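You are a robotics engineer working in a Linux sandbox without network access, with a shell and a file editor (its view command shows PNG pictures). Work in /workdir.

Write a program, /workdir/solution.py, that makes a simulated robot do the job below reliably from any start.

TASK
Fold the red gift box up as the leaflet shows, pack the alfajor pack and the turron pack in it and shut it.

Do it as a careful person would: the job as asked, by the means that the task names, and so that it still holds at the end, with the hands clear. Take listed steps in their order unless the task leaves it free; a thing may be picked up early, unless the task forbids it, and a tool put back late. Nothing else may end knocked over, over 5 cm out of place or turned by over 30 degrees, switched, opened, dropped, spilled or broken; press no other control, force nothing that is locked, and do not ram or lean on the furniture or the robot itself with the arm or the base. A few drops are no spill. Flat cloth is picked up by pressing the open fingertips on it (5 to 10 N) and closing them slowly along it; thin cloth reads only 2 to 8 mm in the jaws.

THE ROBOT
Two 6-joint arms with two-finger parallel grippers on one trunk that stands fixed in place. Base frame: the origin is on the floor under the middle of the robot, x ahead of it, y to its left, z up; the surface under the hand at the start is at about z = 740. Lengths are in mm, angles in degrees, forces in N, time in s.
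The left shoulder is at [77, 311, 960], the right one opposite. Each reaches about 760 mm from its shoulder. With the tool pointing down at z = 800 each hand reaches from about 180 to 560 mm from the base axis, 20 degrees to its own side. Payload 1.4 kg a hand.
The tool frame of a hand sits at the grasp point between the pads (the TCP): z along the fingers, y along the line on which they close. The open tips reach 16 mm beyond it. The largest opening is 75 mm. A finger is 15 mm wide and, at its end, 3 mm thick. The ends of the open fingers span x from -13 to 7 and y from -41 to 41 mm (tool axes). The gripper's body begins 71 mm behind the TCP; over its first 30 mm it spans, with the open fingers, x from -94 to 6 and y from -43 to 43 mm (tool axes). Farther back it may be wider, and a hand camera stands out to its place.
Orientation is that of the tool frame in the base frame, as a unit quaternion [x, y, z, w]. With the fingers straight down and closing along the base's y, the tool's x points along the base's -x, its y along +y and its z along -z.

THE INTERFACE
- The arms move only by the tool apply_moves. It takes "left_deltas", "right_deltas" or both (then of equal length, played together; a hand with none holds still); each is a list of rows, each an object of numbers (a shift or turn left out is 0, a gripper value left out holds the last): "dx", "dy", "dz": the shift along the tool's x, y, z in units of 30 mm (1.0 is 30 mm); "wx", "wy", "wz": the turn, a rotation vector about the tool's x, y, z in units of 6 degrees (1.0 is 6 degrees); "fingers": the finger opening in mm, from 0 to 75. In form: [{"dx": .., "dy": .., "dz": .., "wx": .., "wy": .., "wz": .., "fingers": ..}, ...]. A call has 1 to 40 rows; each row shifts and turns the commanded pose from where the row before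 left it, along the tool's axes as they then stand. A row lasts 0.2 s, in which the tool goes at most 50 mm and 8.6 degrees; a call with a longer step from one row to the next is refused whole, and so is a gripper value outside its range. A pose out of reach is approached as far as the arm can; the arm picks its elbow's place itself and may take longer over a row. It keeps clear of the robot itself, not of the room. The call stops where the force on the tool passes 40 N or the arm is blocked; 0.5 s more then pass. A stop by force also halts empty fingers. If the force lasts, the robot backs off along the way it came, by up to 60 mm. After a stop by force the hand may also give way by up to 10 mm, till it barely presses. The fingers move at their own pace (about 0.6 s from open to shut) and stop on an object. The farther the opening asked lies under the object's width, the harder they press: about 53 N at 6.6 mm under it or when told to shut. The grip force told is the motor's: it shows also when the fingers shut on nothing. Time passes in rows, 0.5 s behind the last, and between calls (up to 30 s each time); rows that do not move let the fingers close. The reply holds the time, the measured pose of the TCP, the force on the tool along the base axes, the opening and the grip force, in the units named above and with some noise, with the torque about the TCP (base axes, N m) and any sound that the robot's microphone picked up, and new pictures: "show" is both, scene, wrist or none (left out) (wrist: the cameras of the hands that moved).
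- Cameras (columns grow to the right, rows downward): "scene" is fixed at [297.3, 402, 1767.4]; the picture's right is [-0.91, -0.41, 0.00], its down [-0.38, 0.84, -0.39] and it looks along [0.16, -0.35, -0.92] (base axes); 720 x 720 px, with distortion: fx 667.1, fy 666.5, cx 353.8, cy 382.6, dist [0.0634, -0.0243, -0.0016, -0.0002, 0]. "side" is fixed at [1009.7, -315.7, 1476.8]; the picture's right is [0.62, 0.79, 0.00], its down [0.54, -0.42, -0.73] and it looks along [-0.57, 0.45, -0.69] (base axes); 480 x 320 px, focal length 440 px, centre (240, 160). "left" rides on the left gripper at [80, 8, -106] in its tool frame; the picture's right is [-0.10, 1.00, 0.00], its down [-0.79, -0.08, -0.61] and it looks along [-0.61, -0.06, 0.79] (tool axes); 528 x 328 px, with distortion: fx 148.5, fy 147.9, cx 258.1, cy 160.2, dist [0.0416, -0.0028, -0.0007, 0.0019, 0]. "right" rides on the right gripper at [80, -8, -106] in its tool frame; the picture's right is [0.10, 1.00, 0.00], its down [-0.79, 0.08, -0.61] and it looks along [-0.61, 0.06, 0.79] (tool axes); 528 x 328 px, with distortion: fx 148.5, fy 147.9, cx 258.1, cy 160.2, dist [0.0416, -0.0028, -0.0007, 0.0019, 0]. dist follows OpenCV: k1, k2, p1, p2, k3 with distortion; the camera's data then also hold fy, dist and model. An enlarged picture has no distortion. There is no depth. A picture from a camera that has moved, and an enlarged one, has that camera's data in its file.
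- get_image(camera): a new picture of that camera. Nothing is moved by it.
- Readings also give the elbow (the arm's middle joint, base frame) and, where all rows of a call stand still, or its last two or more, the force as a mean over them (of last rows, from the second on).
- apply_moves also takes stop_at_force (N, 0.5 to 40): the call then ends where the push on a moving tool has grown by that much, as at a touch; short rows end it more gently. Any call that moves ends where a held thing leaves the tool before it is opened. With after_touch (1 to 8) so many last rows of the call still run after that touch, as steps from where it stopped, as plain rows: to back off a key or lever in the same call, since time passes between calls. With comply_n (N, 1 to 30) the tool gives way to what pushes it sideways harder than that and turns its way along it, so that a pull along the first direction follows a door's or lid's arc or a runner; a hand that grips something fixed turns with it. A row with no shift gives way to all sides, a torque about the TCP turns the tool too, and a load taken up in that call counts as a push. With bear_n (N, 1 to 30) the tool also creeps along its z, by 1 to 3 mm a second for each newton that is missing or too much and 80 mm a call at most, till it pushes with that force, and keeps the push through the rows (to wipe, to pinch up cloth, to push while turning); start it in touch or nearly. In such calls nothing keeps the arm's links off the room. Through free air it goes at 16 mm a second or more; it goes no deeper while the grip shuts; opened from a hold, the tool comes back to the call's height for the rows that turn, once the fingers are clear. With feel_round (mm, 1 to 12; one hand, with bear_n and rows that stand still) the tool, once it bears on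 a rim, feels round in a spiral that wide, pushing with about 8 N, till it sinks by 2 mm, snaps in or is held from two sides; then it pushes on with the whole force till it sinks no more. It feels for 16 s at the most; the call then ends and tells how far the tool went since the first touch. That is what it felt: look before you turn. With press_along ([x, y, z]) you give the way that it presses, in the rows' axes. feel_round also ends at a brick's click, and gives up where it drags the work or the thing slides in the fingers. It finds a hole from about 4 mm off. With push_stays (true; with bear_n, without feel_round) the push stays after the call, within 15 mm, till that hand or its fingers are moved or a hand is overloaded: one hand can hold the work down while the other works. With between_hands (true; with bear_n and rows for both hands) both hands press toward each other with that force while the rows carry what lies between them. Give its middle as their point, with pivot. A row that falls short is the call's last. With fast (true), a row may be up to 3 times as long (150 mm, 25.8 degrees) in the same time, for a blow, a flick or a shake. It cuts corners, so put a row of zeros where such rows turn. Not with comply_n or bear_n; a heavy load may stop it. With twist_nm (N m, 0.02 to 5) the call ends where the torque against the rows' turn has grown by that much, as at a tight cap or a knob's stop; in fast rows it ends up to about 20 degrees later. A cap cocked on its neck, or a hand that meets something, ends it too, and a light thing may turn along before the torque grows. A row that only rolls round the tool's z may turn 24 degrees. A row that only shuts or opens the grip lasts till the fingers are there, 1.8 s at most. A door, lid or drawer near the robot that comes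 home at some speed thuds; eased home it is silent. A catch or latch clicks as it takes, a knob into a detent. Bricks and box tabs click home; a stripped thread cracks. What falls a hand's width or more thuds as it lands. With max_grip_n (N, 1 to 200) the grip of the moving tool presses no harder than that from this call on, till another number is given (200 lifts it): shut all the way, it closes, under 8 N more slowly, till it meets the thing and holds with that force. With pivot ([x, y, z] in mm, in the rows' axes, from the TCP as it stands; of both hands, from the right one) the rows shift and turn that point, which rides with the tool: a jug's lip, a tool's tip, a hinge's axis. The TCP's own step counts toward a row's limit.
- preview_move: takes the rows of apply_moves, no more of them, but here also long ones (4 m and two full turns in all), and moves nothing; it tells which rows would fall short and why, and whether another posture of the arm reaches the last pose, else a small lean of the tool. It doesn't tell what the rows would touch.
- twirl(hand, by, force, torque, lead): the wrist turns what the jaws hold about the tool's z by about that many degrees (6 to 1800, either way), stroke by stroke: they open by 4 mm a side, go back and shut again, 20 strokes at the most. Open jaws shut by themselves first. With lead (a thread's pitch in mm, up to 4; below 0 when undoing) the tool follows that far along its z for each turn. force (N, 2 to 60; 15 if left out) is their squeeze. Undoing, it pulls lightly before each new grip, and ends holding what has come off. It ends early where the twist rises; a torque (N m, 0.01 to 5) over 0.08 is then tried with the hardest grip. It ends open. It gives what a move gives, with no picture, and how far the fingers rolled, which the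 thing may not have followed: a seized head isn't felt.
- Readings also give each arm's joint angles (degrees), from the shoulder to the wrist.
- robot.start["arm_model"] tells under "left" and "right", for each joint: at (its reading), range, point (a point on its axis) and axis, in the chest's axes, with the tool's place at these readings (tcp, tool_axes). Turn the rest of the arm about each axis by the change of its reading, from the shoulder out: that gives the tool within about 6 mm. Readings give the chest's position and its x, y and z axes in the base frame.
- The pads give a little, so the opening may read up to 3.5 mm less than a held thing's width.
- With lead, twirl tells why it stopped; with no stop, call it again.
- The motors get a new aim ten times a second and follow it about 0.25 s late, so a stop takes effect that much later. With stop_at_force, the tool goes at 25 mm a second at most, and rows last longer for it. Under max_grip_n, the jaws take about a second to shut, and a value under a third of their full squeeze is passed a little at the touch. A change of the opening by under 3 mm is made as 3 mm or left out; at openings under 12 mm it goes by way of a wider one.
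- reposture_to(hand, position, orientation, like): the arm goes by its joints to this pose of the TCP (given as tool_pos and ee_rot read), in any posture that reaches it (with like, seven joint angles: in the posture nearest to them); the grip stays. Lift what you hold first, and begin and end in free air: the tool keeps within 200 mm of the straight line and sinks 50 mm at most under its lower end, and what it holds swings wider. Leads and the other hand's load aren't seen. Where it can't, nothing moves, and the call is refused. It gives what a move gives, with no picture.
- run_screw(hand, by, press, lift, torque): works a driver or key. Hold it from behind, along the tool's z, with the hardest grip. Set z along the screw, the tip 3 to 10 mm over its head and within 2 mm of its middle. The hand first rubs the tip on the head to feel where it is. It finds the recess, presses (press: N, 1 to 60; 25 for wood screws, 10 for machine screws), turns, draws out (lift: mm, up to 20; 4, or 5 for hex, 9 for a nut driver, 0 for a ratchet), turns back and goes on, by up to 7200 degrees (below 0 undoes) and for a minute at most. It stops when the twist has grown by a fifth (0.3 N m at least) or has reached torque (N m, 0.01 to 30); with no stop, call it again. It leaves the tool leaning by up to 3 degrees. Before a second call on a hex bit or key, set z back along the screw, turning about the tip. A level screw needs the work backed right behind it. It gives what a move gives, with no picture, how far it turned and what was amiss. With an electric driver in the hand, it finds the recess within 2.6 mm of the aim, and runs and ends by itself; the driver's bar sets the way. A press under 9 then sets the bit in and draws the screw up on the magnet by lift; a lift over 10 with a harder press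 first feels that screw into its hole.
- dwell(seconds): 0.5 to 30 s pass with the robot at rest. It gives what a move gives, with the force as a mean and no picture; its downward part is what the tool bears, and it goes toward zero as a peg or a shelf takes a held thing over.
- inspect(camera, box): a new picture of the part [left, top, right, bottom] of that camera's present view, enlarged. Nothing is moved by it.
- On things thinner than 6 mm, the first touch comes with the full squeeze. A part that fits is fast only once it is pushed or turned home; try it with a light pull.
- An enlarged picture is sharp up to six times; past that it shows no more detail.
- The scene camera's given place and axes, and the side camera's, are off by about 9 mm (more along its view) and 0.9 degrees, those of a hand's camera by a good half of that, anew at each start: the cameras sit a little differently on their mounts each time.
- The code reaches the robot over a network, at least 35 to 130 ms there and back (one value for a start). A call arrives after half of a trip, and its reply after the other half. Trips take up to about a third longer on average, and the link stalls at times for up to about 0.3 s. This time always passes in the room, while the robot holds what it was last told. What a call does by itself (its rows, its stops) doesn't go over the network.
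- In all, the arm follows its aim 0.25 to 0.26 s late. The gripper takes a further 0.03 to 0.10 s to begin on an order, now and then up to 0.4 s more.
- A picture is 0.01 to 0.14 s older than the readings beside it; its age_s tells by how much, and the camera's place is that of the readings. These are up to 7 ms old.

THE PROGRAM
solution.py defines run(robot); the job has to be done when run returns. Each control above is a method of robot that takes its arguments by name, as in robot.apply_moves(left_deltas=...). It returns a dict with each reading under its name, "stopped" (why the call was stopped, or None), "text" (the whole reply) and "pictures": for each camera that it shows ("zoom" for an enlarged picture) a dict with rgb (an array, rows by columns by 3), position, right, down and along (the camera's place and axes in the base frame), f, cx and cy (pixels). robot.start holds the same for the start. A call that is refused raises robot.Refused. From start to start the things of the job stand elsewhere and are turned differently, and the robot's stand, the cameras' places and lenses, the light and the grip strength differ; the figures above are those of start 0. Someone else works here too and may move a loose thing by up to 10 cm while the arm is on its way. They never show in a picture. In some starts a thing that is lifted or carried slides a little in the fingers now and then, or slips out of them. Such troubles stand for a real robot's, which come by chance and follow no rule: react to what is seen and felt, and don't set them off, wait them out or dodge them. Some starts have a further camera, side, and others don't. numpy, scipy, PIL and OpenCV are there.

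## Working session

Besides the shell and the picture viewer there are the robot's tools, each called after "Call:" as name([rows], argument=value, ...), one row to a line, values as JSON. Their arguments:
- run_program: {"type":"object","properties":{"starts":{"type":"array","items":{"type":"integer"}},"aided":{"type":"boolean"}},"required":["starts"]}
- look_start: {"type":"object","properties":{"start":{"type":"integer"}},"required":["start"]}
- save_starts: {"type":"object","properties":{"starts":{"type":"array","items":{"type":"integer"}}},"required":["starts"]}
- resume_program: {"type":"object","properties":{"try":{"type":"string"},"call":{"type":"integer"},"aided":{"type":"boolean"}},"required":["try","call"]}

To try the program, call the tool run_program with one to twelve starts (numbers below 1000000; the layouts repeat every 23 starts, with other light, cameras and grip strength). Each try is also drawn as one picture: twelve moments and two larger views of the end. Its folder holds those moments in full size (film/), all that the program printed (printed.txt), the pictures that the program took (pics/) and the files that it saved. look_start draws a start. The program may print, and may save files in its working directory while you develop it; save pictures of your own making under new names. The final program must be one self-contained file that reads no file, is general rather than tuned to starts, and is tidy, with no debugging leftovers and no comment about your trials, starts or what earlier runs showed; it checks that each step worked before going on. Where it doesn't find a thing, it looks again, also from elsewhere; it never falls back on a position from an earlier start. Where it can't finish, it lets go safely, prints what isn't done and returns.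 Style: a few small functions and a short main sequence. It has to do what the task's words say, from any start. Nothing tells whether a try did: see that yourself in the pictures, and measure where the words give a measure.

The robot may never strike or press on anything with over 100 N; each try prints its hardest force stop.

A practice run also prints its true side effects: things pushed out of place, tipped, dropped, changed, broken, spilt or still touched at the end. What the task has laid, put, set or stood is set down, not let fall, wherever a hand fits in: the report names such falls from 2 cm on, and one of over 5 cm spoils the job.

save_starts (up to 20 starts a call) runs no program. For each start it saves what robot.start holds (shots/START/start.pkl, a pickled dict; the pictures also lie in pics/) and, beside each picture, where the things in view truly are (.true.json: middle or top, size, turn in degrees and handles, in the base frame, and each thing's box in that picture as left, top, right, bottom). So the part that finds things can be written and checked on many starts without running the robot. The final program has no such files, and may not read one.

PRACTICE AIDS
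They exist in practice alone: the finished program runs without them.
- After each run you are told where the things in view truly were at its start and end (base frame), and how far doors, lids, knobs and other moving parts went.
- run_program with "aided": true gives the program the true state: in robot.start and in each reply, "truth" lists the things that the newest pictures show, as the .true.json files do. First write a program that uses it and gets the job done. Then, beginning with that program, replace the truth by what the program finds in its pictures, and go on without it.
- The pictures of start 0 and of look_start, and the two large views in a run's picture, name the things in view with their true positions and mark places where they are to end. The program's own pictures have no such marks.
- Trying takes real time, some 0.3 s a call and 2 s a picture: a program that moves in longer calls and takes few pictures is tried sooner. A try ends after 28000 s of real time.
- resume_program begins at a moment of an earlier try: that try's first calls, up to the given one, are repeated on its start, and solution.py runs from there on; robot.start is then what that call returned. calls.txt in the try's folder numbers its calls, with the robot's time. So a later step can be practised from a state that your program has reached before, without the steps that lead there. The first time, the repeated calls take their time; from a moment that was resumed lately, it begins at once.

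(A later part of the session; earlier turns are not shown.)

```bash
cd /workdir && cat src/e_fold.py
```

```text
# ---------------------------------------------------------------- bending creases

class Touch(NamedTuple):
    """A fingertip's place in the plane across a crease: out along the flat panel and up from its underside.

    The fingers point in, slope degrees below the flat panel; aside is how far that fingertip lies outside the tool's axis,
    and shift moves it along the crease.
    """
    out: float
    up: float
    slope: float
    force: tuple = (0, 0)
    fingers: float = 0
    aside: float = 0
    shift: float = 0


def across(job, arm, panel, offset, legs, least=(0, 0)):
    """Goals for lists of touches, offset along a panel's crease.

    The hand leans along the crease as little as its reach allows, but by the least angles given for shallow and for steep touches.
    """
    parent, crease, way, _ = PANELS[panel]
    frame = fold(job.box, job.angles)[parent]
    origin = place(frame, (*crease, 0) + offset * abs(np.cross(Z, way)))
    out, up = frame[:3, :3] @ way, frame[:3, 2]
    side = np.cross(up, out)
    side *= np.sign(side @ (origin - arm.shoulder))
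    choices = sorted(product(*(range(lean, 49, 12) for lean in least)), key=sum)

    def goal(touch, leans):
        lean = np.interp(touch.slope, (20, 50), leans)
        along = -cos(lean) * (cos(touch.slope) * out + sin(touch.slope) * up) + sin(lean) * side
        tip = origin + touch.shift * side + touch.out * out + (touch.up + 6 * sin(lean) * sin(touch.slope)) * up
        finger = np.sign(np.cross(side, -up) @ out) * touch.aside
        return Goal(tool(tip, along, side, finger), touch.fingers, touch.force[0] * out + touch.force[1] * up, TIP + finger * Y)

    return within_reach(arm, ([[goal(touch, leans) for touch in leg] for leg in legs] for leans in choices))


def pushing(angle, radius, slope, force=2):
    """The shut fingertips behind a panel that is bent by this angle."""
    return Touch(radius * cos(angle) + 4 * sin(angle), radius * sin(angle) - 4 * cos(angle) + CARD / 2, slope,
                 (-force * sin(angle), force * cos(angle)))


def hover(job, plan, height=50, eyes=()):
    """Bring the hands over the first goals that plan() gives, and follow the box if it is no longer there."""
    for _ in range(3):
        go(job, {arm: lifted(arm, goal, height) for arm, goal in plan().items()})
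        if locate(job, eyes, job.loose) < 15:
            return
    raise Failed("the box does not stay in its place")


def let_go(job, arm, height=90):
    T = arm.true()
    job.rig.move({arm: [Goal(raised(T, 8)), Goal(raised(T, height))]})


def pinch_up(job, panel, offset, length, angle=55):
    """Bend a flat panel open with one hand: a fingertip bears down on the crease, the other grips the edge, and the hand tilts."""
    rig, arm, width = job.rig, job.rig.left, length + 10

    def tilted(by, fingers=length - 16, force=22):
        return Touch(-2.5, CARD, 87.5 + by, (0, -force - by / 8), fingers, -max(fingers, length - 3) / 2 - 1.2 - 2 * cos(by))

    def plan(tilt):
        return across(job, arm, panel, offset, [
            [tilted(tilt, width)],
            [tilted(tilt + by) for by in (0, 0, 0, 0.7, 1.4, 2.2, 3, 5, 7)],
            [*map(tilted, np.linspace(11, angle, 10))]])

    def pinch(tilt):
        hover(job, lambda: {arm: plan(tilt)[0][0]}, 30, [arm])
        (down,), *bend = plan(tilt)
        held = False
        with suppress(Failed):
            press(job, {arm: down})
            for leg in bend:
                if arm.opening > length - 11:
                    rig.move({arm: leg}, SLOW, holding=False, max_grip_n=11)
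            held = arm.opening > length - 11
        T = arm.true(force=arm.force)
        dev.snap(rig, "left")  #D
        dev.log("  pinch", tilt, held)  #D
        rig.move({arm: [Goal(T, width), Goal(raised(T, 20)), Goal(raised(T, 70))]}, max_grip_n=200)
        return held

    if not any(map(pinch, (1, 1.7, 0.3, 1, 1.7, 0.3))):
        raise Failed(f"the {panel} slipped off the fingertip")
    job.angles[panel] = 26


def crease(job, arm, path, back, seconds=6):
    """Push a panel along the path, give its crease time to set, and ease off along the way back."""
    job.rig.move({arm: path}, 15, holding=arm.opening > 1)
    dev.zoom(job.rig, job.box[:3, 3], 260)  #D
    job.rig.wait(seconds)
    job.rig.move({arm: back})


def loosen_front(job):
    lay_out(job)
    park(job, job.rig.right)
    pinch_up(job, "front", -25, 65)


def loosen_flap(job):
    pinch_up(job, "flap", 0, 57.4)


def raise_back_wall(job):
    """The right hand holds the floor down. The left swings the lid up taut by its flap, then pushes the wall itself over."""
    left, right = job.rig.arms

    def holding():
        return across(job, right, "front", 0, [[Touch(-34, CARD + 2, 46, (0, -16))]])[0][0]

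    def by_flap(angle, pull=0, fingers=0, depth=33):
        slope = max(38, angle - 14)
        return Touch(180 * cos(angle) + depth * cos(slope), 180 * sin(angle) + depth * sin(slope) + CARD / 2, slope,
                     (pull * cos(angle), pull * sin(angle)), fingers)

    def plan():
        start = job.angles.get("back", 0)
        return across(job, left, "back", 0, [
            [by_flap(start, 0, 44, 70), by_flap(start, 0, 44), by_flap(start)],
            [by_flap(angle, 4.5) for angle in np.linspace(start + 5, 105, 11)],
            [by_flap(90, 2), by_flap(75, 1), by_flap(62), by_flap(62, 0, 40), by_flap(60, 0, 40, 80)]])

    hover(job, lambda: {right: holding(), left: plan()[0][0]})
    press(job, {right: holding()})
    grip, swing, back = plan()
    job.rig.move({left: grip})
    if left.opening < 1:
        raise Failed("the flap is not between the fingers")
    job.angles["flap"], job.loose = 0, ["back"]
    crease(job, left, swing, back, 3)
    arc = [pushing(angle, 55, slope, 3) for angle, slope in ((50, 14), (65, 20), (80, 32), (95, 44), (110, 48), (125, 52), (140, 55))]
    under, push, back = across(job, left, "back", 0, [
        [Touch(215, 165, 35), Touch(150, 85, 15), Touch(60, 40, 14)], arc, arc[-2:2:-1] + [Touch(20, 58, 40), Touch(150, 110, 50)]])
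    job.rig.move({left: under})
    crease(job, left, push, back)
    let_go(job, right)
    confirm(job, {"back": 80}, 60)


def raise_front_wall(job):
    left, right = job.rig.arms

    def holding():
        return Goal(resting(job.box @ tool((-25, 21, 0), (sin(18), 0, -cos(18)), X), 0, CARD), 0, -14 * Z)

    def plan():
        arc = [pushing(angle, 52, 48, 1 + angle / 50) for angle in range(20, 149, 16)]
        return across(job, right, "front", -25, [
            [Touch(80, 60, 48)], [Touch(80, 35, 48), Touch(77, 5, 48), Touch(54, 5, 48)] + arc, arc[-3:2:-2] + [Touch(60, 70, 48)]])

    job.rig.move({left: [Goal(job.box @ tool(tip, X - Z, X)) for tip in ((30, 230, 260), (30, 0, 260))]}, FAST)
    job.rig.move({left: [Goal(raised(holding().pose, 30))], right: plan()[0]}, FAST)
    if locate(job, [], job.loose) > 15:
        raise Failed("the box does not stay in its place")
    press(job, {left: holding()})
    crease(job, right, *plan()[1:], 10)
    confirm(job, {"front": 79}, 55)
    let_go(job, left, 200)
    park(job, right)


# ---------------------------------------------------------------- ears and side walls

def outward(arm):
    """The side of the box, along its x, that is this arm's once the lid stands away from the robot."""
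    return -arm.side


def by_front_wall(job, course, seconds=0):
    """Grip the front wall with the left hand and take the box along the two lists of poses that course() gives, resting between them."""
    arm = job.rig.left

    def legs(lean):
        grip = fold(np.eye(4), job.angles)["front"] @ tool((-24, -90, CARD / 2), (sin(lean), cos(lean), 0), X)
        there, back = course()
        end = (there + back)[-1]
        return [[Goal(job.box @ grip @ pose(-55 * Z), 54), Goal(job.box @ grip, 54), Goal(job.box @ grip, 0)],
                [Goal(box @ grip, 0) for box in there],
                [Goal(box @ grip, 0) for box in back]
                + [Goal(end @ grip, 30), Goal(end @ grip @ pose(-52 * Z), 30), Goal(end @ pose(-40 * Y) @ grip @ pose(-68 * Z), 30)]]

    def plan():
        return within_reach(arm, map(legs, (0, 15, 30, 45, -15)))

    hover(job, lambda: {arm: plan()[0][0]}, 0, [arm])
    (grip, there, back), end = plan(), sum(course(), [])[-1]
    job.rig.move({arm: grip})
    if arm.opening < 1:
        raise Failed("the front wall is not between the fingers")
    crease(job, arm, there, back, seconds)
    job.box = end


def sliding(start, target):
    turn = wrap(yaw_of(target) - yaw_of(start))
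    return [on_table(*(start + k * (target - start))[:2, 3], yaw_of(start) + k * turn) for k in np.linspace(0, 1, 8)]


def rolling(box, side):
    """Poses that tip the box onto a flat side wall, which bends that wall's crease, and poses that set it back."""
    poses = [box @ about((side * 93.2, 0, 0), side * angle * Y) for angle in range(0, 61, 10)]
    return poses, poses[::-1]


def station(job, y, room):
    """A place for the box with its lid away from the robot and this much room to the right; moved to the left, it turns to the robot."""
    further = np.clip(job.right + room - y, 0, 125)
    return on_table(min(435, job.far - 215), y + further, further / 14 - 85)


def bring_to(job, target, slack=20):
    """Slide the standing box to the target, unless it is there."""
    def course():
        aside = on_table(job.box[0, 3], target[1, 3], yaw_of(job.box))
        return sliding(job.box, aside)[1::3] + sliding(aside, target)[1::2], []

    locate(job, [], job.loose)
    if not is_near(job.box, target, slack):
        park(job, *job.rig.arms)
        by_front_wall(job, course, 0.5)
        park(job, job.rig.left)


def sweep(job, arm, wall):
    """Goals for a fingertip to push an ear round by its far end and low down, so that its wall stays put, and goals to leave it."""
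    s, ear = outward(arm), f"{arm.name} {wall} ear"

    def legs(slopes, skews, level, tilt):
        def behind(angle, out=0, gap=3, force=1):
            frame = fold(job.box, {**job.angles, ear: angle})[ear]
            tip = place(frame, (s * (np.interp(angle, (10, 50), (138, 134)) + out), np.interp(angle, (70, 135), (level, np.sign(level) * 82)), -gap))
            slope, skew = np.interp(angle, (20, 90), slopes), np.interp(angle, (20, 110), skews)
            along = (-s * cos(slope) * cos(skew), cos(slope) * sin(skew), -sin(slope))
            return Goal(job.box @ tool(place(inv(job.box), tip), along, Z - np.interp(angle, (20, 20 + 180 * tilt), (tilt, 0)) * Y), 0, force * frame[:3, 2])

        return ([behind(0, 20, 17, 0), behind(0, 0, 17, 0), behind(0), *map(behind, np.linspace(12, 135, 10))],
                [behind(105), behind(75, 0, 12, 0), behind(60, 5, 50, 0)])

    if wall == "back":
        return within_reach(arm, (legs((36, 38), (skew, skew), 95, 0.65) for skew in (32, 42)), 6)
    return within_reach(arm, (legs((45, slope), (first, last), -81, 0.35) for last, slope, first in product((10, 20), (45, 56, 66), (10, 20, 30))))


def fold_ears(job, arm, helper):
    """Sweep both ears of the arm's side in, while the helper pins the other side wall to the table."""
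    ears = {f"{arm.name} {wall} ear": 77 for wall in ("front", "back")}

    def holding():
        return pressing(helper, place(job.box, (outward(helper) * 194, -5, 0)), -20 * Z, 0, 50)

    bring_to(job, station(job, 130, 245), 30)
    hover(job, lambda: {arm: sweep(job, arm, "front")[0][0], helper: holding()}, 30, [arm])
    press(job, {helper: holding()})
    for wall in ("front", "back"):
        crease(job, arm, *sweep(job, arm, wall), 4)
    job.angles["front"] = 75
    let_go(job, helper, 60)
    job.rig.move({arm: [Goal(raised(sweep(job, arm, "front")[0][0].pose, 30))]})
    confirm(job, ears, 62, [arm])
    let_go(job, arm, 40)


def fold_left_ears(job):
    fold_ears(job, job.rig.left, job.rig.right)


def fold_right_ears(job):
    fold_ears(job, job.rig.right, job.rig.left)
    park(job, job.rig.right)


def side_legs(job, arm):
    """Goals to get under a side wall, to push it up and begin to roll it, and to roll its inner wall down inside."""
    def fork(top, roll, reach, force=0):
        """One fingertip behind the outer wall, the other on the inner wall; that and the narrow top are rolled over by these angles."""
        inward = 6.8 * sin(top) + reach * sin(roll) - 1.5 * cos(roll) + 3
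        up = 66.6 + 6.8 * cos(top) + reach * cos(roll) + 1.5 * sin(roll)
        low = min(52, up - 0.5)
        span = np.hypot(inward, up - low)
        return Touch(3, low, np.degrees(np.arctan2(inward, up - low)), (0, -force), span, span / 2, np.interp(roll, (30, 90), (0, 32)))

    if job.angles[arm.name + " outer"] < 22:
        raise Failed(f"the {arm.name} side wall does not stand off the table")
    return across(job, arm, arm.name + " outer", -8, [
        [Touch(148, 40, 35), Touch(135, 33, 35), Touch(102, 34, 33)],
        [Touch(80, 41, 28), Touch(62, 45, 25), pushing(48, 64, 22), pushing(62, 60, 18), pushing(74, 56, 14), pushing(86, 52, 10, 1),
         Touch(3, 52, 10, (0, 0), 36, 18), *(fork(roll / 2, roll, 57 - roll / 4, 4 * sin(roll) ** 2) for roll in range(15, 91, 15))],
        [fork(70, 90, 22, 4), fork(90, 100, 13, 4), fork(105, 118, 13, 5), fork(105, 138, 20, 4), fork(100, 152, 34, 3), fork(95, 156, 54, 3),
         fork(90, 180, 50)]], (0, 48))


def ear_legs(job):
    """Goals for the left hand to come in over its ears, and to draw each long wall upright with a finger's edge on that ear's top corner."""
    def legs(skew):
        def on_ear(wall, angle, lift=0, force=0):
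            side = PANELS[wall][2][1]
            corner = -94, side * (43 + 60.7 * cos(angle) - 30.3 * sin(angle)), CARD / 2 + 60.7 * sin(angle) + 30.3 * cos(angle) + lift
            return Goal(job.box @ tool(corner, (cos(41), skew, -sin(41)), -Z) @ pose((40, 0, 39)), 20, -force * Z)

        def draw(wall):
            start = min(job.angles[wall], 83)
            return [on_ear(wall, start, 14), on_ear(wall, start), *(on_ear(wall, angle, 0, 10) for angle in np.linspace(start, 96, 8))]

        above = [Goal(job.box @ tool((-115, -20, 170), (cos(45), skew, -sin(45)), bulge), 20) for bulge in (Z, -Z)]
        return above + [on_ear("front", 80, 25)], draw("front"), draw("back")

    return dict(zip(("over", "front", "back"), within_reach(job.rig.left, map(legs, (0.1, 0.2, 0, 0.3, -0.1)), 6)))


def draw_upright(job, *walls):
    """From over the ears, draw these long walls upright; the hand keeps hold of the last."""
    arm = job.rig.left
    for wall in walls:
        job.rig.move({arm: [Goal(raised(arm.true(), 12)), *ear_legs(job)[wall]]}, 12, holding=False)
        dev.snap(job.rig, "left")  #D
        if arm.force[2] < 4:
            raise Failed(f"the finger missed the {wall} wall's ear")
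        job.angles[wall] = 83


def leave_ears(job):
    let_go(job, job.rig.left, 25)
    job.rig.move({job.rig.left: ear_legs(job)["over"][1::-1]}, FAST)


def lock_side(job, arm, roll_in, tabs, walls=()):
    """Roll the inner wall in and squeeze it flat. Then ease the grip and press on its top with the palm till so many tabs have clicked in all.

    The ears of these walls may jam under the top, so they are drawn upright once more if need be.
    """
    rig, s = job.rig, outward(arm)

    def astride(fingers=None, out=0, force=0, height=21):
        return Goal(job.box @ tool((s * (89.8 + out), 24, height - min(4, force / 2)), (0, sin(48), -cos(48)), Y), fingers, -force * Z, PALM)

    rig.move({arm: roll_in[:-1]}, SLOW, holding=False, max_grip_n=25)
    dev.snap(rig, "left")  #D
    for again in (0, 0, 1, 2, 1, 2):
        if rig.clicks >= tabs:
            break
        with suppress(Failed):
            rig.move({arm: [astride(0)] * 4}, SLOW, holding=False, max_grip_n=200)
            dev.lock(rig, arm)  #D
            job.box = job.box @ pose((place(inv(job.box) @ arm.true(force=arm.force), TIP)[0] - s * 89.8) * X)
            rig.move({arm: [astride(arm.opening + 1, 5)] * 4}, SLOW, holding=False)
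            draw_upright(job, *walls[:again])
            for force in range(4, 41, 4):
                if rig.clicks < tabs and arm.force[2] < 29:
                    rig.move({arm: [astride(None, 5, force)]}, SLOW, holding=False)
                    dev.lock(rig, arm)  #D
    rig.move({arm: [astride(), astride(30), astride(30), astride(30, height=100)]}, holding=False)
    dev.snap(rig, "left")  #D
    if rig.clicks < tabs:
        raise Failed("the tabs did not click home")
    job.angles.update({f"{arm.name} {part}": 90 for part in ("outer", "top", "inner", "front ear", "back ear")}, back=89, front=89)


def loosen_side(job, arm, target):
    """Take the box to the target and tip it onto the arm's side wall, so that this stands off the table."""
    def course():
        over, back = rolling(target, outward(arm))
        return sliding(job.box, target)[1::2] + over, back

    wall = arm.name + " outer"
    if job.angles.get(wall, 0) > 22:
        bring_to(job, target)
    else:
        by_front_wall(job, course, 3)
        job.angles[wall] = 29
    job.loose = sorted({*job.loose, wall})


def close_right_side(job):
    """The inner wall only clears the ears while the long walls stand upright, which the left hand sees to."""
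    rig = job.rig
    left, right = rig.arms

    def holding(back=0):
        return Goal(resting(job.box @ tool((-20, 0, 0), (sin(36), 0, -cos(36)), X), 0, CARD) @ pose(-back * Z), 0, -14 * Z * (not back))

    bring_to(job, station(job, 130, 245), 30)
    rig.move({left: ear_legs(job)["over"]}, FAST)
    draw_upright(job, "back")
    leave_ears(job)
    loosen_side(job, right, station(job, 130, 245))
    hover(job, lambda: {right: side_legs(job, right)[0][0], left: holding(80)}, 10, [right])
    under, over, roll_in = side_legs(job, right)
    rig.move({right: under})
    press(job, {left: holding()})
    rig.move({right: over}, 12, holding=False)
    dev.zoom(job.rig, job.box[:3, 3], 200)  #D
    rig.move({left: [Goal(raised(holding(back).pose, 6)) for back in (1, 90)]})
    rig.move({left: ear_legs(job)["over"]}, FAST)
    draw_upright(job, "front", "back")
    lock_side(job, right, roll_in, 2, ("front", "back"))
    job.loose = []
    leave_ears(job)
    park(job, right)


def close_left_side(job):
    """The right hand holds the box by the side that is done."""
    rig = job.rig
    left, right = rig.arms

    def on_wall(height, fingers, force=0):
        return Goal(job.box @ tool((89.8, -12, height), (0, sin(33), -cos(33)), Y), fingers, -force * Z)

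    job.angles.update({"left front ear": 85, "left back ear": 85})
    loosen_side(job, left, station(job, 65, 115))
    hover(job, lambda: {left: side_legs(job, left)[0][0], right: on_wall(80, 40)}, 10, rig.arms)
    under, over, roll_in = side_legs(job, left)
    rig.move({left: under, right: [on_wall(80, 40), on_wall(44, 40), on_wall(44, 0), on_wall(44, 0, 8)]})
    rig.move({left: over}, 12, holding=False)
    lock_side(job, left, roll_in, 4)
    rig.move({right: [on_wall(44, 36), on_wall(130, 36)]})
    park(job, *rig.arms)
    job.loose = ["lid"]
```

```bash
cd /workdir && cat src/f_pack.py src/g_lid.py src/z_main.py
```

```text
# ---------------------------------------------------------------- packing

PACK = [*product(range(-52, 53, 8), range(-24, 25, 8), (0, -10, -20))]  # points of a pack, from the middle of its top
NUDGES = [(0, 0, 0)] + [(far * cos(way), far * sin(way), 0) for far in (25, 45) for way in (90, 270, 45, 135, 225, 315, 0, 180)]


def in_box(job, top):
    return (abs(place(inv(job.box), top[:3, 3])[:2]) < (90, 57)).all()


def overlooking(job, spot):
    """A pose from which the right hand's camera sees a spot in the box or on the table."""
    if in_box(job, spot):
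        return Goal(job.box @ tool((0, -8, 113), (-sin(20), 0, -cos(20)), -X), 0)
    return viewpoint(job.rig.right, spot[:3, 3] + 48 * Z, 10, 0, 0)


def find_pack(job, name):
    """A pack's top, as the scene camera has it, or else the right hand's camera from over the box and from places over the table."""
    rig, arm = job.rig, job.rig.right
    score, top = find_label(rig.scene_view(), name, MID_TABLE, 380)
    dev.packs()  #D
    dev.log("  scene label", name, round(score, 2), top[:3, 3], round(yaw_of(top)))  #D
    for spot in [job.box] + [on_table(x, y, 0) for y in (-90, -210, -330) for x in (500, 390)]:
        if score < SEEN:
            go(job, {arm: overlooking(job, spot)})
            view = rig.hand_view(arm)
            score, top = max((settle_label(view, name, raised(spot, height), 160) for height in (23, 35, 47)), key=itemgetter(0))
            dev.log("  hand label", name, round(score, 2), top[:3, 3], round(yaw_of(top)), np.degrees(top[2, :2]))  #D
    if score < SEEN:
        raise Failed(f"the {name} is not to be seen")
    return top


def astride(top, fingers, lift=0, ahead=0):
    """The fingers on both sides of a pack whose top has this pose, pointing down and along its x."""
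    return Goal(top @ tool((ahead - 2, 0, lift - 14.5), (sin(38), 0, -cos(38)), X), fingers)


def grip_room(job, top, others=()):
    """The room that the right arm's joints have, or that its hand has beside the box and other packs, when it takes a pack."""
    things = cKDTree(np.concatenate([card_points(job), *(place(other, PACK) for other in others)]))
    gap = things.query(place(astride(top, 72).pose, HAND))[0].min()
    return min(job.rig.right.room([astride(top, 72), astride(top, 72, 65, 5)]) + 5, gap - 14)


def nudge(job, top, target):
    """Slide a pack under the shut fingertips."""
    drag = 4.5 * unit((target - top)[:3, 3])
    job.rig.move({job.rig.right: [astride(top, 0, 50), astride(top, 0, 20), astride(top, 0, 18)._replace(force=-8 * Z),
                                  astride(target, 0, 18)._replace(force=drag - 8 * Z), astride(target, 0, 22), astride(target, 0, 60)]}, 12)


def grasp(job, top, fingers):
    """Go down on both sides of a pack and grip it. Returns whether it is held; if it is not, the hand has risen again."""
    rig, arm = job.rig, job.rig.right
    if in_box(job, top):
        go(job, {arm: astride(top, fingers, 65)})
    rig.move({arm: [astride(top, fingers, lift) for lift in (30, 0, 0)]})
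    high = place(inv(top) @ arm.true(force=arm.force), TIP)[2] + 14.5
    if high < 10:
        rig.move({arm: [astride(top, opening, max(high, 0)) for opening in (fingers, 0)]}, max_grip_n=20)
    if not 43 < arm.opening < 52:
        rig.move({arm: [astride(top, fingers, lift) for lift in (high, 65)]}, holding=False, max_grip_n=200)
    return 43 < arm.opening < 52


def pick_pack(job, name):
    """Grip a pack where a close look has it, after sliding it clear if the fingers have no room there; returns its top."""
    rig, arm = job.rig, job.rig.right
    top = find_pack(job, name)
    for lift in (65, 80, 65, 90, 55, 80, 65):
        top = max((top, top @ pose(turn=180 * Z)), key=lambda way: grip_room(job, way))
        boxed = in_box(job, top)
        go(job, {arm: overlooking(job, top) if boxed else within_reach(arm, (astride(top, 72, lift, ahead) for ahead in (-10, 5, 20)), 3)})
        view = rig.hand_view(arm)
        score, seen = settle_label(view, name, top, 110)
        dev.log("  close label", name, round(score, 2), seen[:3, 3], round(yaw_of(seen)), np.degrees(seen[2, :2]))  #D
        if score < SEEN:
            park(job, arm)
            top = find_pack(job, name)
            continue
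        top, before = seen @ pose(turn=180 * Z * (seen[:3, 0] @ top[:3, 0] < 0)), top
        others = [other for match, other in (find_label(view, label, top, 110) for label in LABELS if label != name) if match > SEEN - 0.05]
        free = first_good((top @ pose(by) for by in NUDGES), lambda way: grip_room(job, way, others), 0)
        dev.log("  room", round(grip_room(job, top, others), 1), len(others), (free - top)[:2, 3])  #D
        if np.linalg.norm(step(before, top), axis=1).max() > 20:
            continue
        if not boxed and not is_near(top, free, 1):
            nudge(job, top, free)
            top = free
        elif grasp(job, top, 58 if boxed else 72):
            return top
    raise Failed(f"the {name} cannot be gripped")


def packed(job, x):
    """Whether something hides the red floor at this place, where the walls let the scene camera look in."""
    view = job.rig.scene_view()
    eye = place(inv(job.box), view.pose[:3, 3])
    spots = np.array([*product(range(x - 16, x + 17, 4), range(-40, 51, 5), [CARD + 20])], float)
    at_rim = spots + (eye - spots) * 45 / (eye[2] - CARD - 20)
    spots = spots[(abs(at_rim[:, :2]) < (82, 54)).all(1)]
    dev.log("  packed", len(spots), np.percentile(sample(view.warm, view.project(place(job.box, spots))), (25, 50, 75)) * 100)  #D
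    return np.percentile(sample(view.warm, view.project(place(job.box, spots))), 25) < 0.33


def put_pack(job, name, x):
    """Lay the pack across the box with its end against the back wall, which leaves room for the flap at the front."""
    rig, arm = job.rig, job.rig.right

    def at(x, y, height, fingers=None):
        return astride(job.box @ pose((x, y, CARD + 20), 90 * Z), fingers, height)

    bring_to(job, station(job, 65, 115))
    top = pick_pack(job, name)
    way_back = [astride(top, 0, lift) for lift in (40, 5, 0)]
    try:
        rig.move({arm: way_back[:1]})
        locate(job, [], job.loose)
        if not in_box(job, top):
            way_back.insert(0, at(170, -15, 85))
            rig.move({arm: [way_back[0], at(x, -5, 85)]})
            way_back.insert(0, at(x, -5, 85))
            rig.move({arm: [at(x, 0, 80), at(x, 8, 73)]}, 15)
        rig.move({arm: [at(x, 8, 45), at(x, 14, 20), at(x, 13, -1)]}, 15)
    except rig.troubles:
        if 43 < arm.opening < 52:
            rig.move({arm: way_back})
        raise
    reached = place(arm.true(force=arm.force), TIP)
    rig.move({arm: [at(x, 13, -1, 55), at(x, 13, -1), at(x, 3, 85), at(170, -50, 100)]}, holding=False, max_grip_n=200)
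    park(job, arm)
    locate(job, [], job.loose)
    if not packed(job, x) or place(inv(job.box), reached)[1] < -1:
        raise Failed(f"the {name} is not in its place in the box")


def pack_alfajor(job):
    put_pack(job, "alfajor", -31)


def pack_turron(job):
    put_pack(job, "turron", 31)


# ---------------------------------------------------------------- the lid

WINGS = "left wing", "right wing"


def panel_at(job, panel, angle, lid=0):
    return fold(job.box, {**job.angles, "lid": lid, panel: angle})[panel]


def fold_flap(job):
    arm = job.rig.right

    def on_flap(angle, fingers=0, back=0):
        return Goal(panel_at(job, "flap", angle) @ tool((48 + back, 269, CARD / 2), -X, Y), fingers)

    bring_to(job, station(job, 65, 115))
    hover(job, lambda: {arm: on_flap(job.angles["flap"], 50)}, 55, [arm])
    start = job.angles["flap"]
    job.rig.move({arm: [Goal(raised(on_flap(start).pose, 45)), on_flap(start, 50), on_flap(start)]})
    job.loose = ["lid", "flap"]
    if arm.opening < 1:
        raise Failed("the flap is not between the fingers")
    crease(job, arm, [*map(on_flap, np.linspace(start, 118, 9))], [on_flap(95), on_flap(68), on_flap(68, 24), on_flap(68, 24, 50)], 7)
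    let_go(job, arm, 35)
    confirm(job, {"flap": 65}, 35, [arm])
    job.loose = ["lid"]


def fold_wings(job):
    """Both at once, so that the box is not turned; they go past the right angle in turns, to keep the wrists apart."""
    rig = job.rig

    def on_wing(arm, angle, fingers=0, lift=0, steeper=0):
        s, angle = outward(arm), max(angle, job.angles.get(arm.name + " wing", 0))
        slope = np.interp(angle, (0, 30, 45, 60), (38, 24, 19, 16)) + steeper
        grip = tool((s * 113, 190, CARD / 2), (-s * cos(slope), -sin(slope), 0), Y)
        return Goal(panel_at(job, arm.name + " wing", angle) @ pose(lift * Y) @ grip, fingers)

    def both(*stages, **options):
        rig.move({arm: [on_wing(arm, *stage) for stage in stages] for arm in rig.arms}, **options)

    bring_to(job, station(job, 65, 115), 16)
    hover(job, lambda: {arm: on_wing(arm, 0, 44) for arm in rig.arms}, 60, rig.arms)
    both((0, 44, 50), (0, 44))
    both((0,), max_grip_n=15)
    job.loose = ["lid", *WINGS]
    if min(arm.opening for arm in rig.arms) < 1:
        raise Failed("a wing is not between the fingers")
    both((15,), (30,), (45,), (60,), (78,))
    for ahead in rig.arms:
        rig.move({arm: [on_wing(arm, angle if arm is ahead else 184 - angle) for angle in (92, 106)] for arm in rig.arms})
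        dev.zoom(job.rig, job.box[:3, 3], 200)  #D
        rig.wait(4)
    both((75,), (60,), (60, 20), (60, 20, 55, 9), max_grip_n=200)
    confirm(job, dict.fromkeys(WINGS, 60), 35, rig.arms)
    job.loose = ["lid"]


def side_look(job):
    """Measure the box with its lid, which the right hand's camera sees in profile; returns the lid's angle."""
    rig, free = job.rig, ["lid", "flap"]
    go(job, {rig.right: Goal(job.box @ tool((190, 0, 110), (-cos(28), 0.3, -sin(28)), Z), 75)})
    views = [rig.hand_view(rig.right), rig.scene_view()]
    for arm, seen in zip(("side", "sidescene"), views): dev.keep(job, arm, seen, free)  #D
    for _ in range(2):
        job.angles = match_angles(views, job.box, job.angles, free)
    job.box, job.angles, points = fit_box(views, job.box, job.angles, free, 5, (9, 5, 3, 2))
    dev.log("  side look", job.box[:2, 3], round(yaw_of(job.box), 1), points, {k: round(job.angles[k]) for k in free})  #D
    return job.angles["lid"]


def lead_wings_in(job):
    """With a fingertip of each hand behind the lid and the other on a wing, tip the lid till the wings are between the side walls."""
    rig = job.rig

    def fork(arm, out, gap, fingers, lid=0, lift=0):
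        s = outward(arm)
        lagging = panel_at(job, "lid", lid) @ about((0, 204, 0), min(0, 48 - lid) * X)
        return Goal(lagging @ tool((s * out, 204 + lift, fingers / 2 - gap), (-s * cos(33), -sin(33), 0), Y), fingers)

    def forks(*stages):
        rig.move({arm: [fork(arm, *stage) for stage in stages] for arm in rig.arms}, 12, holding=False)

    hover(job, lambda: {arm: fork(arm, 126, 8, 47) for arm in rig.arms}, 45, rig.arms)
    forks((126, 8, 47, 0, 30), (126, 8, 47), (93, 7, 47), (69, 4, 38))
    dev.zoom(job.rig, job.box[:3, 3], 200)  #D
    forks(*((69, 0, 34, lid) for lid in range(9, 46, 9)), (71, 0, 30, 54), (73, 0, 27, 61), (74, 0, 26, 68))
    dev.zoom(job.rig, job.box[:3, 3], 200)  #D
    rig.wait(6)
    forks((73, 0, 27, 58), (71, 4, 34, 46), (105, 8, 42, 42), (115, 8, 42, 25, 70))
    job.angles.update(dict.fromkeys(WINGS, 87), lid=38)
    locate(job)
    if side_look(job) < 25:
        job.angles.update(dict.fromkeys(WINGS, 60))
        raise Failed("the wings are not between the side walls")
    job.loose = []


def shut_lid(job):
    """The left hand backs the box. One finger of the right bends the flap in; the other brings the lid down and presses it home."""
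    rig = job.rig
    left, right = rig.arms

    def backing(gap, lift=0):
        return Goal(job.box @ tool((0, 66.5 + gap, 36 + lift), (sin(62), 0, -cos(62)), Y), 0)

    def fork(lid, flap, reach, on_lid=0, on_flap=3, gap=0):
        behind, ahead = pushing(lid - gap, np.interp(flap, (45, 100), (88, 76)), 0, on_lid), pushing(lid + flap, reach, 0, on_flap)
        tip = np.array(ahead[:2]) + 114.8 * np.array([cos(lid), sin(lid)])
        rise, run = tip - behind[:2]
        span = np.hypot(rise, run) - 4
        return Touch(*tip, max(0, np.degrees(np.arctan2(-rise, run))), np.add(behind.force, ahead.force), span, -span / 2 - 2)

    def on_lid(lid, fingers, force):
        return pushing(lid, 76, 6, force)._replace(fingers=fingers, aside=fingers / 2 + 2)

    def plan(lid):
        back = min(lid - 2, 44)
        return across(job, right, "lid", -10, [
            [fork(lid, 45, 50, 0, 0, 3), *(fork(*stage) for stage in np.linspace((lid, 60, 51, 0, 2, 3), (back, 126, 46, 0, 3, 1), 7))],
            [*(fork(*stage) for stage in np.linspace((back + 5, 126, 45, 1.5), (71, 122, 36, 1.5), 7)), fork(73, 106, 30, 1.5, 0), on_lid(75, 50, 2)],
            [on_lid(75, 75, 2), on_lid(84, 75, 4), on_lid(92, 75, 9)]], (24, 48))

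    go(job, {left: backing(30, 50)})
    rig.move({left: [backing(30), backing(10), backing(-6)]}, 15)
    job.box = job.box @ pose(-5 * Y)
    tucked = side_look(job) > 72
    bend, tuck, shut = plan(min(job.angles["lid"], 72))
    go(job, {right: lifted(right, (shut if tucked else bend)[0], 30)})
    if not tucked:
        rig.move({right: bend}, 10, holding=False)
        dev.snap(job.rig, "right")  #D
        rig.move({right: tuck}, SLOW, holding=False)
        dev.snap(job.rig, "right")  #D
    rig.move({right: shut}, SLOW, holding=False)
    ajar = (place(right.true(force=right.force), TIP) - place(shut[-1].pose, TIP))[2] > 4.5
    rig.move({left: [backing(30), backing(40, 70)]})
    rig.wait(4)
    let_go(job, right, 60)
    job.angles.update(lid=90, flap=90)
    park(job, left)
    locate(job)
    if side_look(job) < 77 or ajar:
        raise Failed("the lid is not shut")
    park(job, right)
    dev.zoom(job.rig, job.box[:3, 3], 200)  #D


# ---------------------------------------------------------------- the job

def clear_hands(job):
    """Open the hands, draw them back along their fingers and park them, as far as each of these can be done."""
    rig = job.rig
    with suppress(*rig.troubles):
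        rig.move({arm: [Goal(arm.true(), min(75, arm.opening + 15))] for arm in rig.arms}, holding=False, max_grip_n=200)
    for arm in rig.arms:
        with suppress(*rig.troubles):
            rig.move({arm: within_reach(arm, [[Goal(arm.true() @ pose(-back * Z))] for back in (60, 30, 0)], 1)}, holding=False)
        with suppress(*rig.troubles):
            park(job, arm)


def attempt(job, action, tries=4):
    """Do a step, and begin it anew if it goes wrong. Returns what went wrong last, if it never worked."""
    for again in range(tries):
        try:
            if again and job.box is not None:
                locate(job, [], job.loose)
            return action(job)
        except job.rig.troubles as trouble:
            dev.log("FAILED", action.__name__, trouble)  #D
            reason = str(trouble)
            if action.__name__ not in dev.retry: return reason  #D
            clear_hands(job)
    return reason


def run(robot):
    robot = dev.wrap(robot)  #D
    job = Job(robot)
    steps = [("finding the box", survey),
             ("calibrating the arms", learn_arms),
             ("loosening the front wall", loosen_front),
             ("loosening the tuck flap", loosen_flap),
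             ("raising the back wall", raise_back_wall),
             ("raising the front wall", raise_front_wall),
             ("folding the left ears", fold_left_ears),
             ("folding the right ears", fold_right_ears),
             ("closing the right side", close_right_side),
             ("closing the left side", close_left_side),
             ("packing the alfajor", pack_alfajor),
             ("packing the turron", pack_turron),
             ("folding the tuck flap", fold_flap),
             ("folding the wings", fold_wings),
             ("leading the wings in", lead_wings_in),
             ("shutting the lid", shut_lid)]
    steps = dev.begin(job, [(f.__name__, f) for _, f in steps])  #D
    for done, (name, action) in enumerate(steps):
        dev.save(name, job)  #D
        trouble = attempt(job, action)
        if trouble:
            print(f"Stopped while {name}: {trouble}. Not done: {', '.join(name for name, _ in steps[done:])}.")
            return
    dev.save("end", job)  #D
```

```bash
cd /workdir && cat lg.sh; W=190 ./lg.sh 075_start217 shut_lid | head -90
```

```text
#!/bin/bash
# lg.sh <run glob, e.g. 050_start6> [from step] [to step]   (V=grep -v pattern, W=width, KEEP=x)
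d=$(ls -d /workdir/runs/*$1 | tail -1); echo $d $(date +%T)
awk -v a="${2:-.}" -v b="${3:-NEVER}" '/=== state before/{ if($0~b && on) exit; if($0~a) on=1 } on' $d/log.txt | grep -v -E "${V:-^$}" | sed -E "s/  */ /g; s/ (LBe|LFe|RBe|RFe|Linner|Louter|Ltop|Rinner|Router|Rtop|back|front)=(8[7-9]|9[0-2])${KEEP}//g; s/\[ /[/g" | cut -c1-${W:-230}
/workdir/runs/075_start217 08:32:18
[368 655s] === state before shut_lid call 368
[369 658s] L tip [538.2 77.3 824.5] off [1.1 0.3 -1.5] F [-3. -0.6 0.7] w 0.0 g 39
[370 660s] L tip [503.7 75.9 775.5] off [2.5 -0. -0.5] F [1.7 -0.5 0.1] w 0.0 g 38
[371 661s] R tip [443.6 -112.8 850.1] off [2.2 3.2 0.1] F [0.8 0. 1. ] w 74.5 g 0
[373 662s] truth ([439.0, 72.0, 741.0], -88.0, 0) Linner=98 Lwing=87 Ltop=81 lid=34 Rinner=93 Rwing=87 Rtop=86
[374 662s] truth ([439.0, 72.0, 741.0], -88.0, 0) Linner=98 Lwing=87 Ltop=81 lid=34 Rinner=93 Rwing=87 Rtop=86
[374 662s] side look [435.4 73.2] -87.7 273 {'lid': 36, 'flap': 55}
[375 665s] R tip [415. 86.1 943. ] off [-4.4 3.5 0.3] F [-1.9 -1.6 -0.8] w 74.5 g 0
[376 669s] R tip [430.9 80.9 867.4] off [-3.5 -2.4 -0. ] F [-3.2 -0.8 2.6] w 43.2 g 1
[377 674s] R tip [399.5 84.9 832.2] off [3.5 3.2 3. ] F [0. -0.8 1.9] w 50.5 g 0
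[378 677s] R tip [385.7 82.7 815.2] off [6.3 1.7 9.3] F [-3.3 -5.9 19.9] w 74.5 g 0
[379 678s] L tip [542.4 76.5 843.4] off [0.6 -1. -2.6] F [2. 0. -1.] w 0.0 g 38
[381 685s] R tip [383.4 78.2 867.4] off [-1. -2.8 -2.6] F [-0.3 0. -1. ] w 74.5 g 0
[382 687s] L tip [236. 477.9 956. ] off [5.5 -4.9 -4. ] F [0.4 1.7 -0.2] w 0.0 g 38
[383 687s] truth ([435.0, 72.0, 741.0], -88.0, 0) Linner=98 Lwing=89 Ltop=81 lid=83 Rinner=93 Rwing=89 Rtop=86 flap=95
[383 687s] scene fit [432.6 73.8] -87.7 [156, 156, 156] {}
[384 689s] R tip [440.1 -113.9 852.3] off [-0.2 2.2 2.3] F [0.3 -0.6 1.2] w 74.5 g 0
[386 690s] truth ([435.0, 72.0, 741.0], -88.0, 0) Lwing=89 lid=83 Rinner=93 Rwing=89 Rtop=86 flap=95
[387 690s] truth ([435.0, 72.0, 741.0], -88.0, 0) Lwing=89 lid=83 Rinner=93 Rwing=89 Rtop=86 flap=95
[387 690s] side look [432.1 73.8] -87.8 317 {'lid': 90, 'flap': 80}
[387 690s] FAILED shut_lid the lid is not shut
[388 693s] L tip [238.9 474.1 952.8] off [3.4 -2.9 -2.8] F [0.3 0.2 -0.3] w 15.0 g 0
[388 693s] R tip [438.9 -111.5 852. ] off [-0.7 2.3 0.2] F [0.8 -0.1 0.8] w 74.5 g 0
[389 694s] L tip [240.5 471.7 979.8] off [1.8 -2.4 -3. ] F [0.2 0.4 -0.6] w 15.0 g 0
[390 695s] L tip [229. 481.6 960.7] off [-1.5 -1.2 0.7] F [0.6 0.4 0.4] w 15.0 g 0
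[391 696s] R tip [421. -164.2 876.9] off [-2.4 -1.2 -1.9] F [-0.4 0.4 -0.3] w 74.5 g 0
[392 699s] R tip [230.5 -486. 957.8] off [0. -3.2 -2.2] F [-0.9 -0.8 0.6] w 74.5 g 0
[393 699s] truth ([435.0, 72.0, 741.0], -88.0, 0) Linner=98 Lwing=89 Ltop=81
[393 699s] scene fit [432.4 71.1] -88.2 [169, 169, 167] {}
[394 702s] L tip [524.7 75.3 829.7] off [-4.2 1.3 3.7] F [1.3 0. 0. ] w 0.0 g 40
[395 704s] L tip [495.2 74.6 776.2] off [2.3 1.6 0.2] F [3.3 0.2 0.2] w 0.0 g 39
[396 707s] R tip [432.6 -121.2 847.1] off [-0.7 -2.2 -2.9] F [-0.2 0.5 0.5] w 74.5 g 0
[398 708s] truth ([429.0, 71.0, 741.0], -87.0, 0) Linner=98 Lwing=89 Ltop=81 lid=83 Rinner=93 Rwing=89 flap=96
[399 708s] truth ([429.0, 71.0, 741.0], -87.0, 0) Linner=98 Lwing=89 Ltop=81 lid=83 Rinner=93 Rwing=89 flap=96
[399 708s] side look [425.2 69.9] -86.2 301 {'lid': 84, 'flap': 89}
[400 711s] R tip [369.5 76.2 864.9] off [-3.8 -0.2 6.9] F [1.3 1.3 0.1] w 74.5 g 0
[401 714s] R tip [367.4 72.1 816.3] off [-1.8 -4.1 10.4] F [-5.5 -5.4 26.8] w 74.2 g 0
[402 716s] L tip [532. 79.2 843. ] off [0.5 2.3 -3. ] F [-1.1 1.1 -0.5] w 0.0 g 40
[404 721s] R tip [363.5 69.5 858.4] off [-0.6 0.2 -2.2] F [0.1 0.3 0. ] w 74.5 g 0
[405 724s] L tip [230. 485. 960.1] off [-0.5 2.1 0.1] F [-0.3 0.1 0.1] w 0.0 g 40
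[406 724s] truth ([429.0, 71.0, 741.0], -87.0, 0) Linner=98 Lwing=89 Ltop=81 lid=92 Rinner=93 Rwing=89 Rtop=86 flap=88
[406 724s] scene fit [427.5 70.1] -87.0 [146, 146, 148] {}
[407 726s] R tip [439.9 -119.1 853.2] off [2.4 0.5 3.2] F [-0.2 -0.5 0.1] w 74.5 g 0
[409 727s] truth ([429.0, 71.0, 741.0], -87.0, 0) Lwing=89 lid=92 Rinner=93 Rwing=89 Rtop=86 flap=88
[410 727s] truth ([429.0, 71.0, 741.0], -87.0, 0) Lwing=89 lid=92 Rinner=93 Rwing=89 Rtop=86 flap=88
[410 727s] side look [426.3 73. ] -86.9 403 {'lid': 88, 'flap': 94}
[410 727s] FAILED shut_lid the lid is not shut
[411 730s] L tip [229.3 485.8 958.2] off [-0.3 0.8 -1.6] F [0. -0.4 0.2] w 15.0 g 0
[411 730s] R tip [441.8 -119.2 853.3] off [2. 0.2 0.7] F [-0.3 0.6 0.3] w 74.5 g 0
[412 731s] L tip [229.6 486.2 986.5] off [0.2 0.2 -1.6] F [-1.4 -1. -0.6] w 15.0 g 0
[413 732s] L tip [230.8 486.1 960.4] off [0.3 3.3 0.4] F [-0.1 -0.2 -0.5] w 15.0 g 0
[414 733s] R tip [429.4 -171.1 878.5] off [1.9 -0.1 -1.8] F [-1.8 1. -0.3] w 74.5 g 0
[415 736s] R tip [227.9 -482.4 958.1] off [-2.6 0.4 -1.9] F [1. -0.6 0.5] w 74.5 g 0
[416 736s] truth ([429.0, 71.0, 741.0], -87.0, 0) Linner=98 Lwing=89 Ltop=81
[416 736s] scene fit [427.1 69.9] -87.4 [190, 190, 188] {}
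[417 739s] L tip [527.3 72.9 825.1] off [3.8 -1.3 -0.9] F [1.7 -0.5 -0.4] w 0.0 g 39
[418 741s] L tip [489.7 73.3 774.5] off [2.1 0.7 -1.5] F [1.6 -0.3 0.2] w 0.0 g 39
[419 744s] R tip [432. -120.4 847.8] off [1.4 -0.2 -2.2] F [-0.2 -0.1 0.2] w 74.5 g 0
[421 745s] truth ([425.0, 71.0, 741.0], -88.0, 0) Linner=98 Lwing=89 Ltop=81 lid=91 Rinner=93 Rwing=89 flap=88
[422 745s] truth ([425.0, 71.0, 741.0], -88.0, 0) Linner=98 Lwing=89 Ltop=81 lid=91 Rinner=93 Rwing=89 flap=88
[422 745s] side look [422.8 69.6] -87.3 332 {'lid': 89, 'flap': 94}
[423 748s] R tip [374. 76.5 860.2] off [3. -0.7 2.1] F [0.8 0.2 0.6] w 74.5 g 0
[424 751s] R tip [358. 68.1 803. ] off [-8.9 -8.9 -2.9] F [-3.8 -2.6 12.2] w 74.4 g 0
[425 752s] L tip [525.4 73.9 841.5] off [-3.8 -0.9 -4.5] F [-0.1 -0.4 -1.2] w 0.0 g 39
[427 758s] R tip [358.4 65. 858. ] off [0.3 -2.1 -2.8] F [0.6 -0.1 -0.4] w 74.5 g 0
[428 761s] L tip [228. 483.2 962.8] off [-2.5 0.3 2.8] F [0. 0.1 0. ] w 0.0 g 39
[429 761s] truth ([424.0, 71.0, 741.0], -88.0, 0) Linner=98 Lwing=89 Ltop=81 lid=92 Rinner=93 Rwing=89 Rtop=86 flap=88
[429 761s] scene fit [422.5 72.9] -87.0 [151, 151, 157] {}
[430 763s] R tip [435.9 -116.6 849.8] off [3.3 0.2 -0.2] F [-0.2 1.1 0.5] w 74.5 g 0
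[432 764s] truth ([424.0, 71.0, 741.0], -88.0, 0) Lwing=89 lid=92 Rinner=93 Rwing=89 Rtop=86 flap=88
[433 764s] truth ([424.0, 71.0, 741.0], -88.0, 0) Lwing=89 lid=92 Rinner=93 Rwing=89 Rtop=86 flap=88
[433 764s] side look [421.9 73.1] -87.0 401 {'lid': 89, 'flap': 95}
[434 768s] R tip [231.5 -484.8 960.8] off [1. -1.9 0.8] F [0. -0.3 0.4] w 74.5 g 0
[434 768s] === state before end call 434
```

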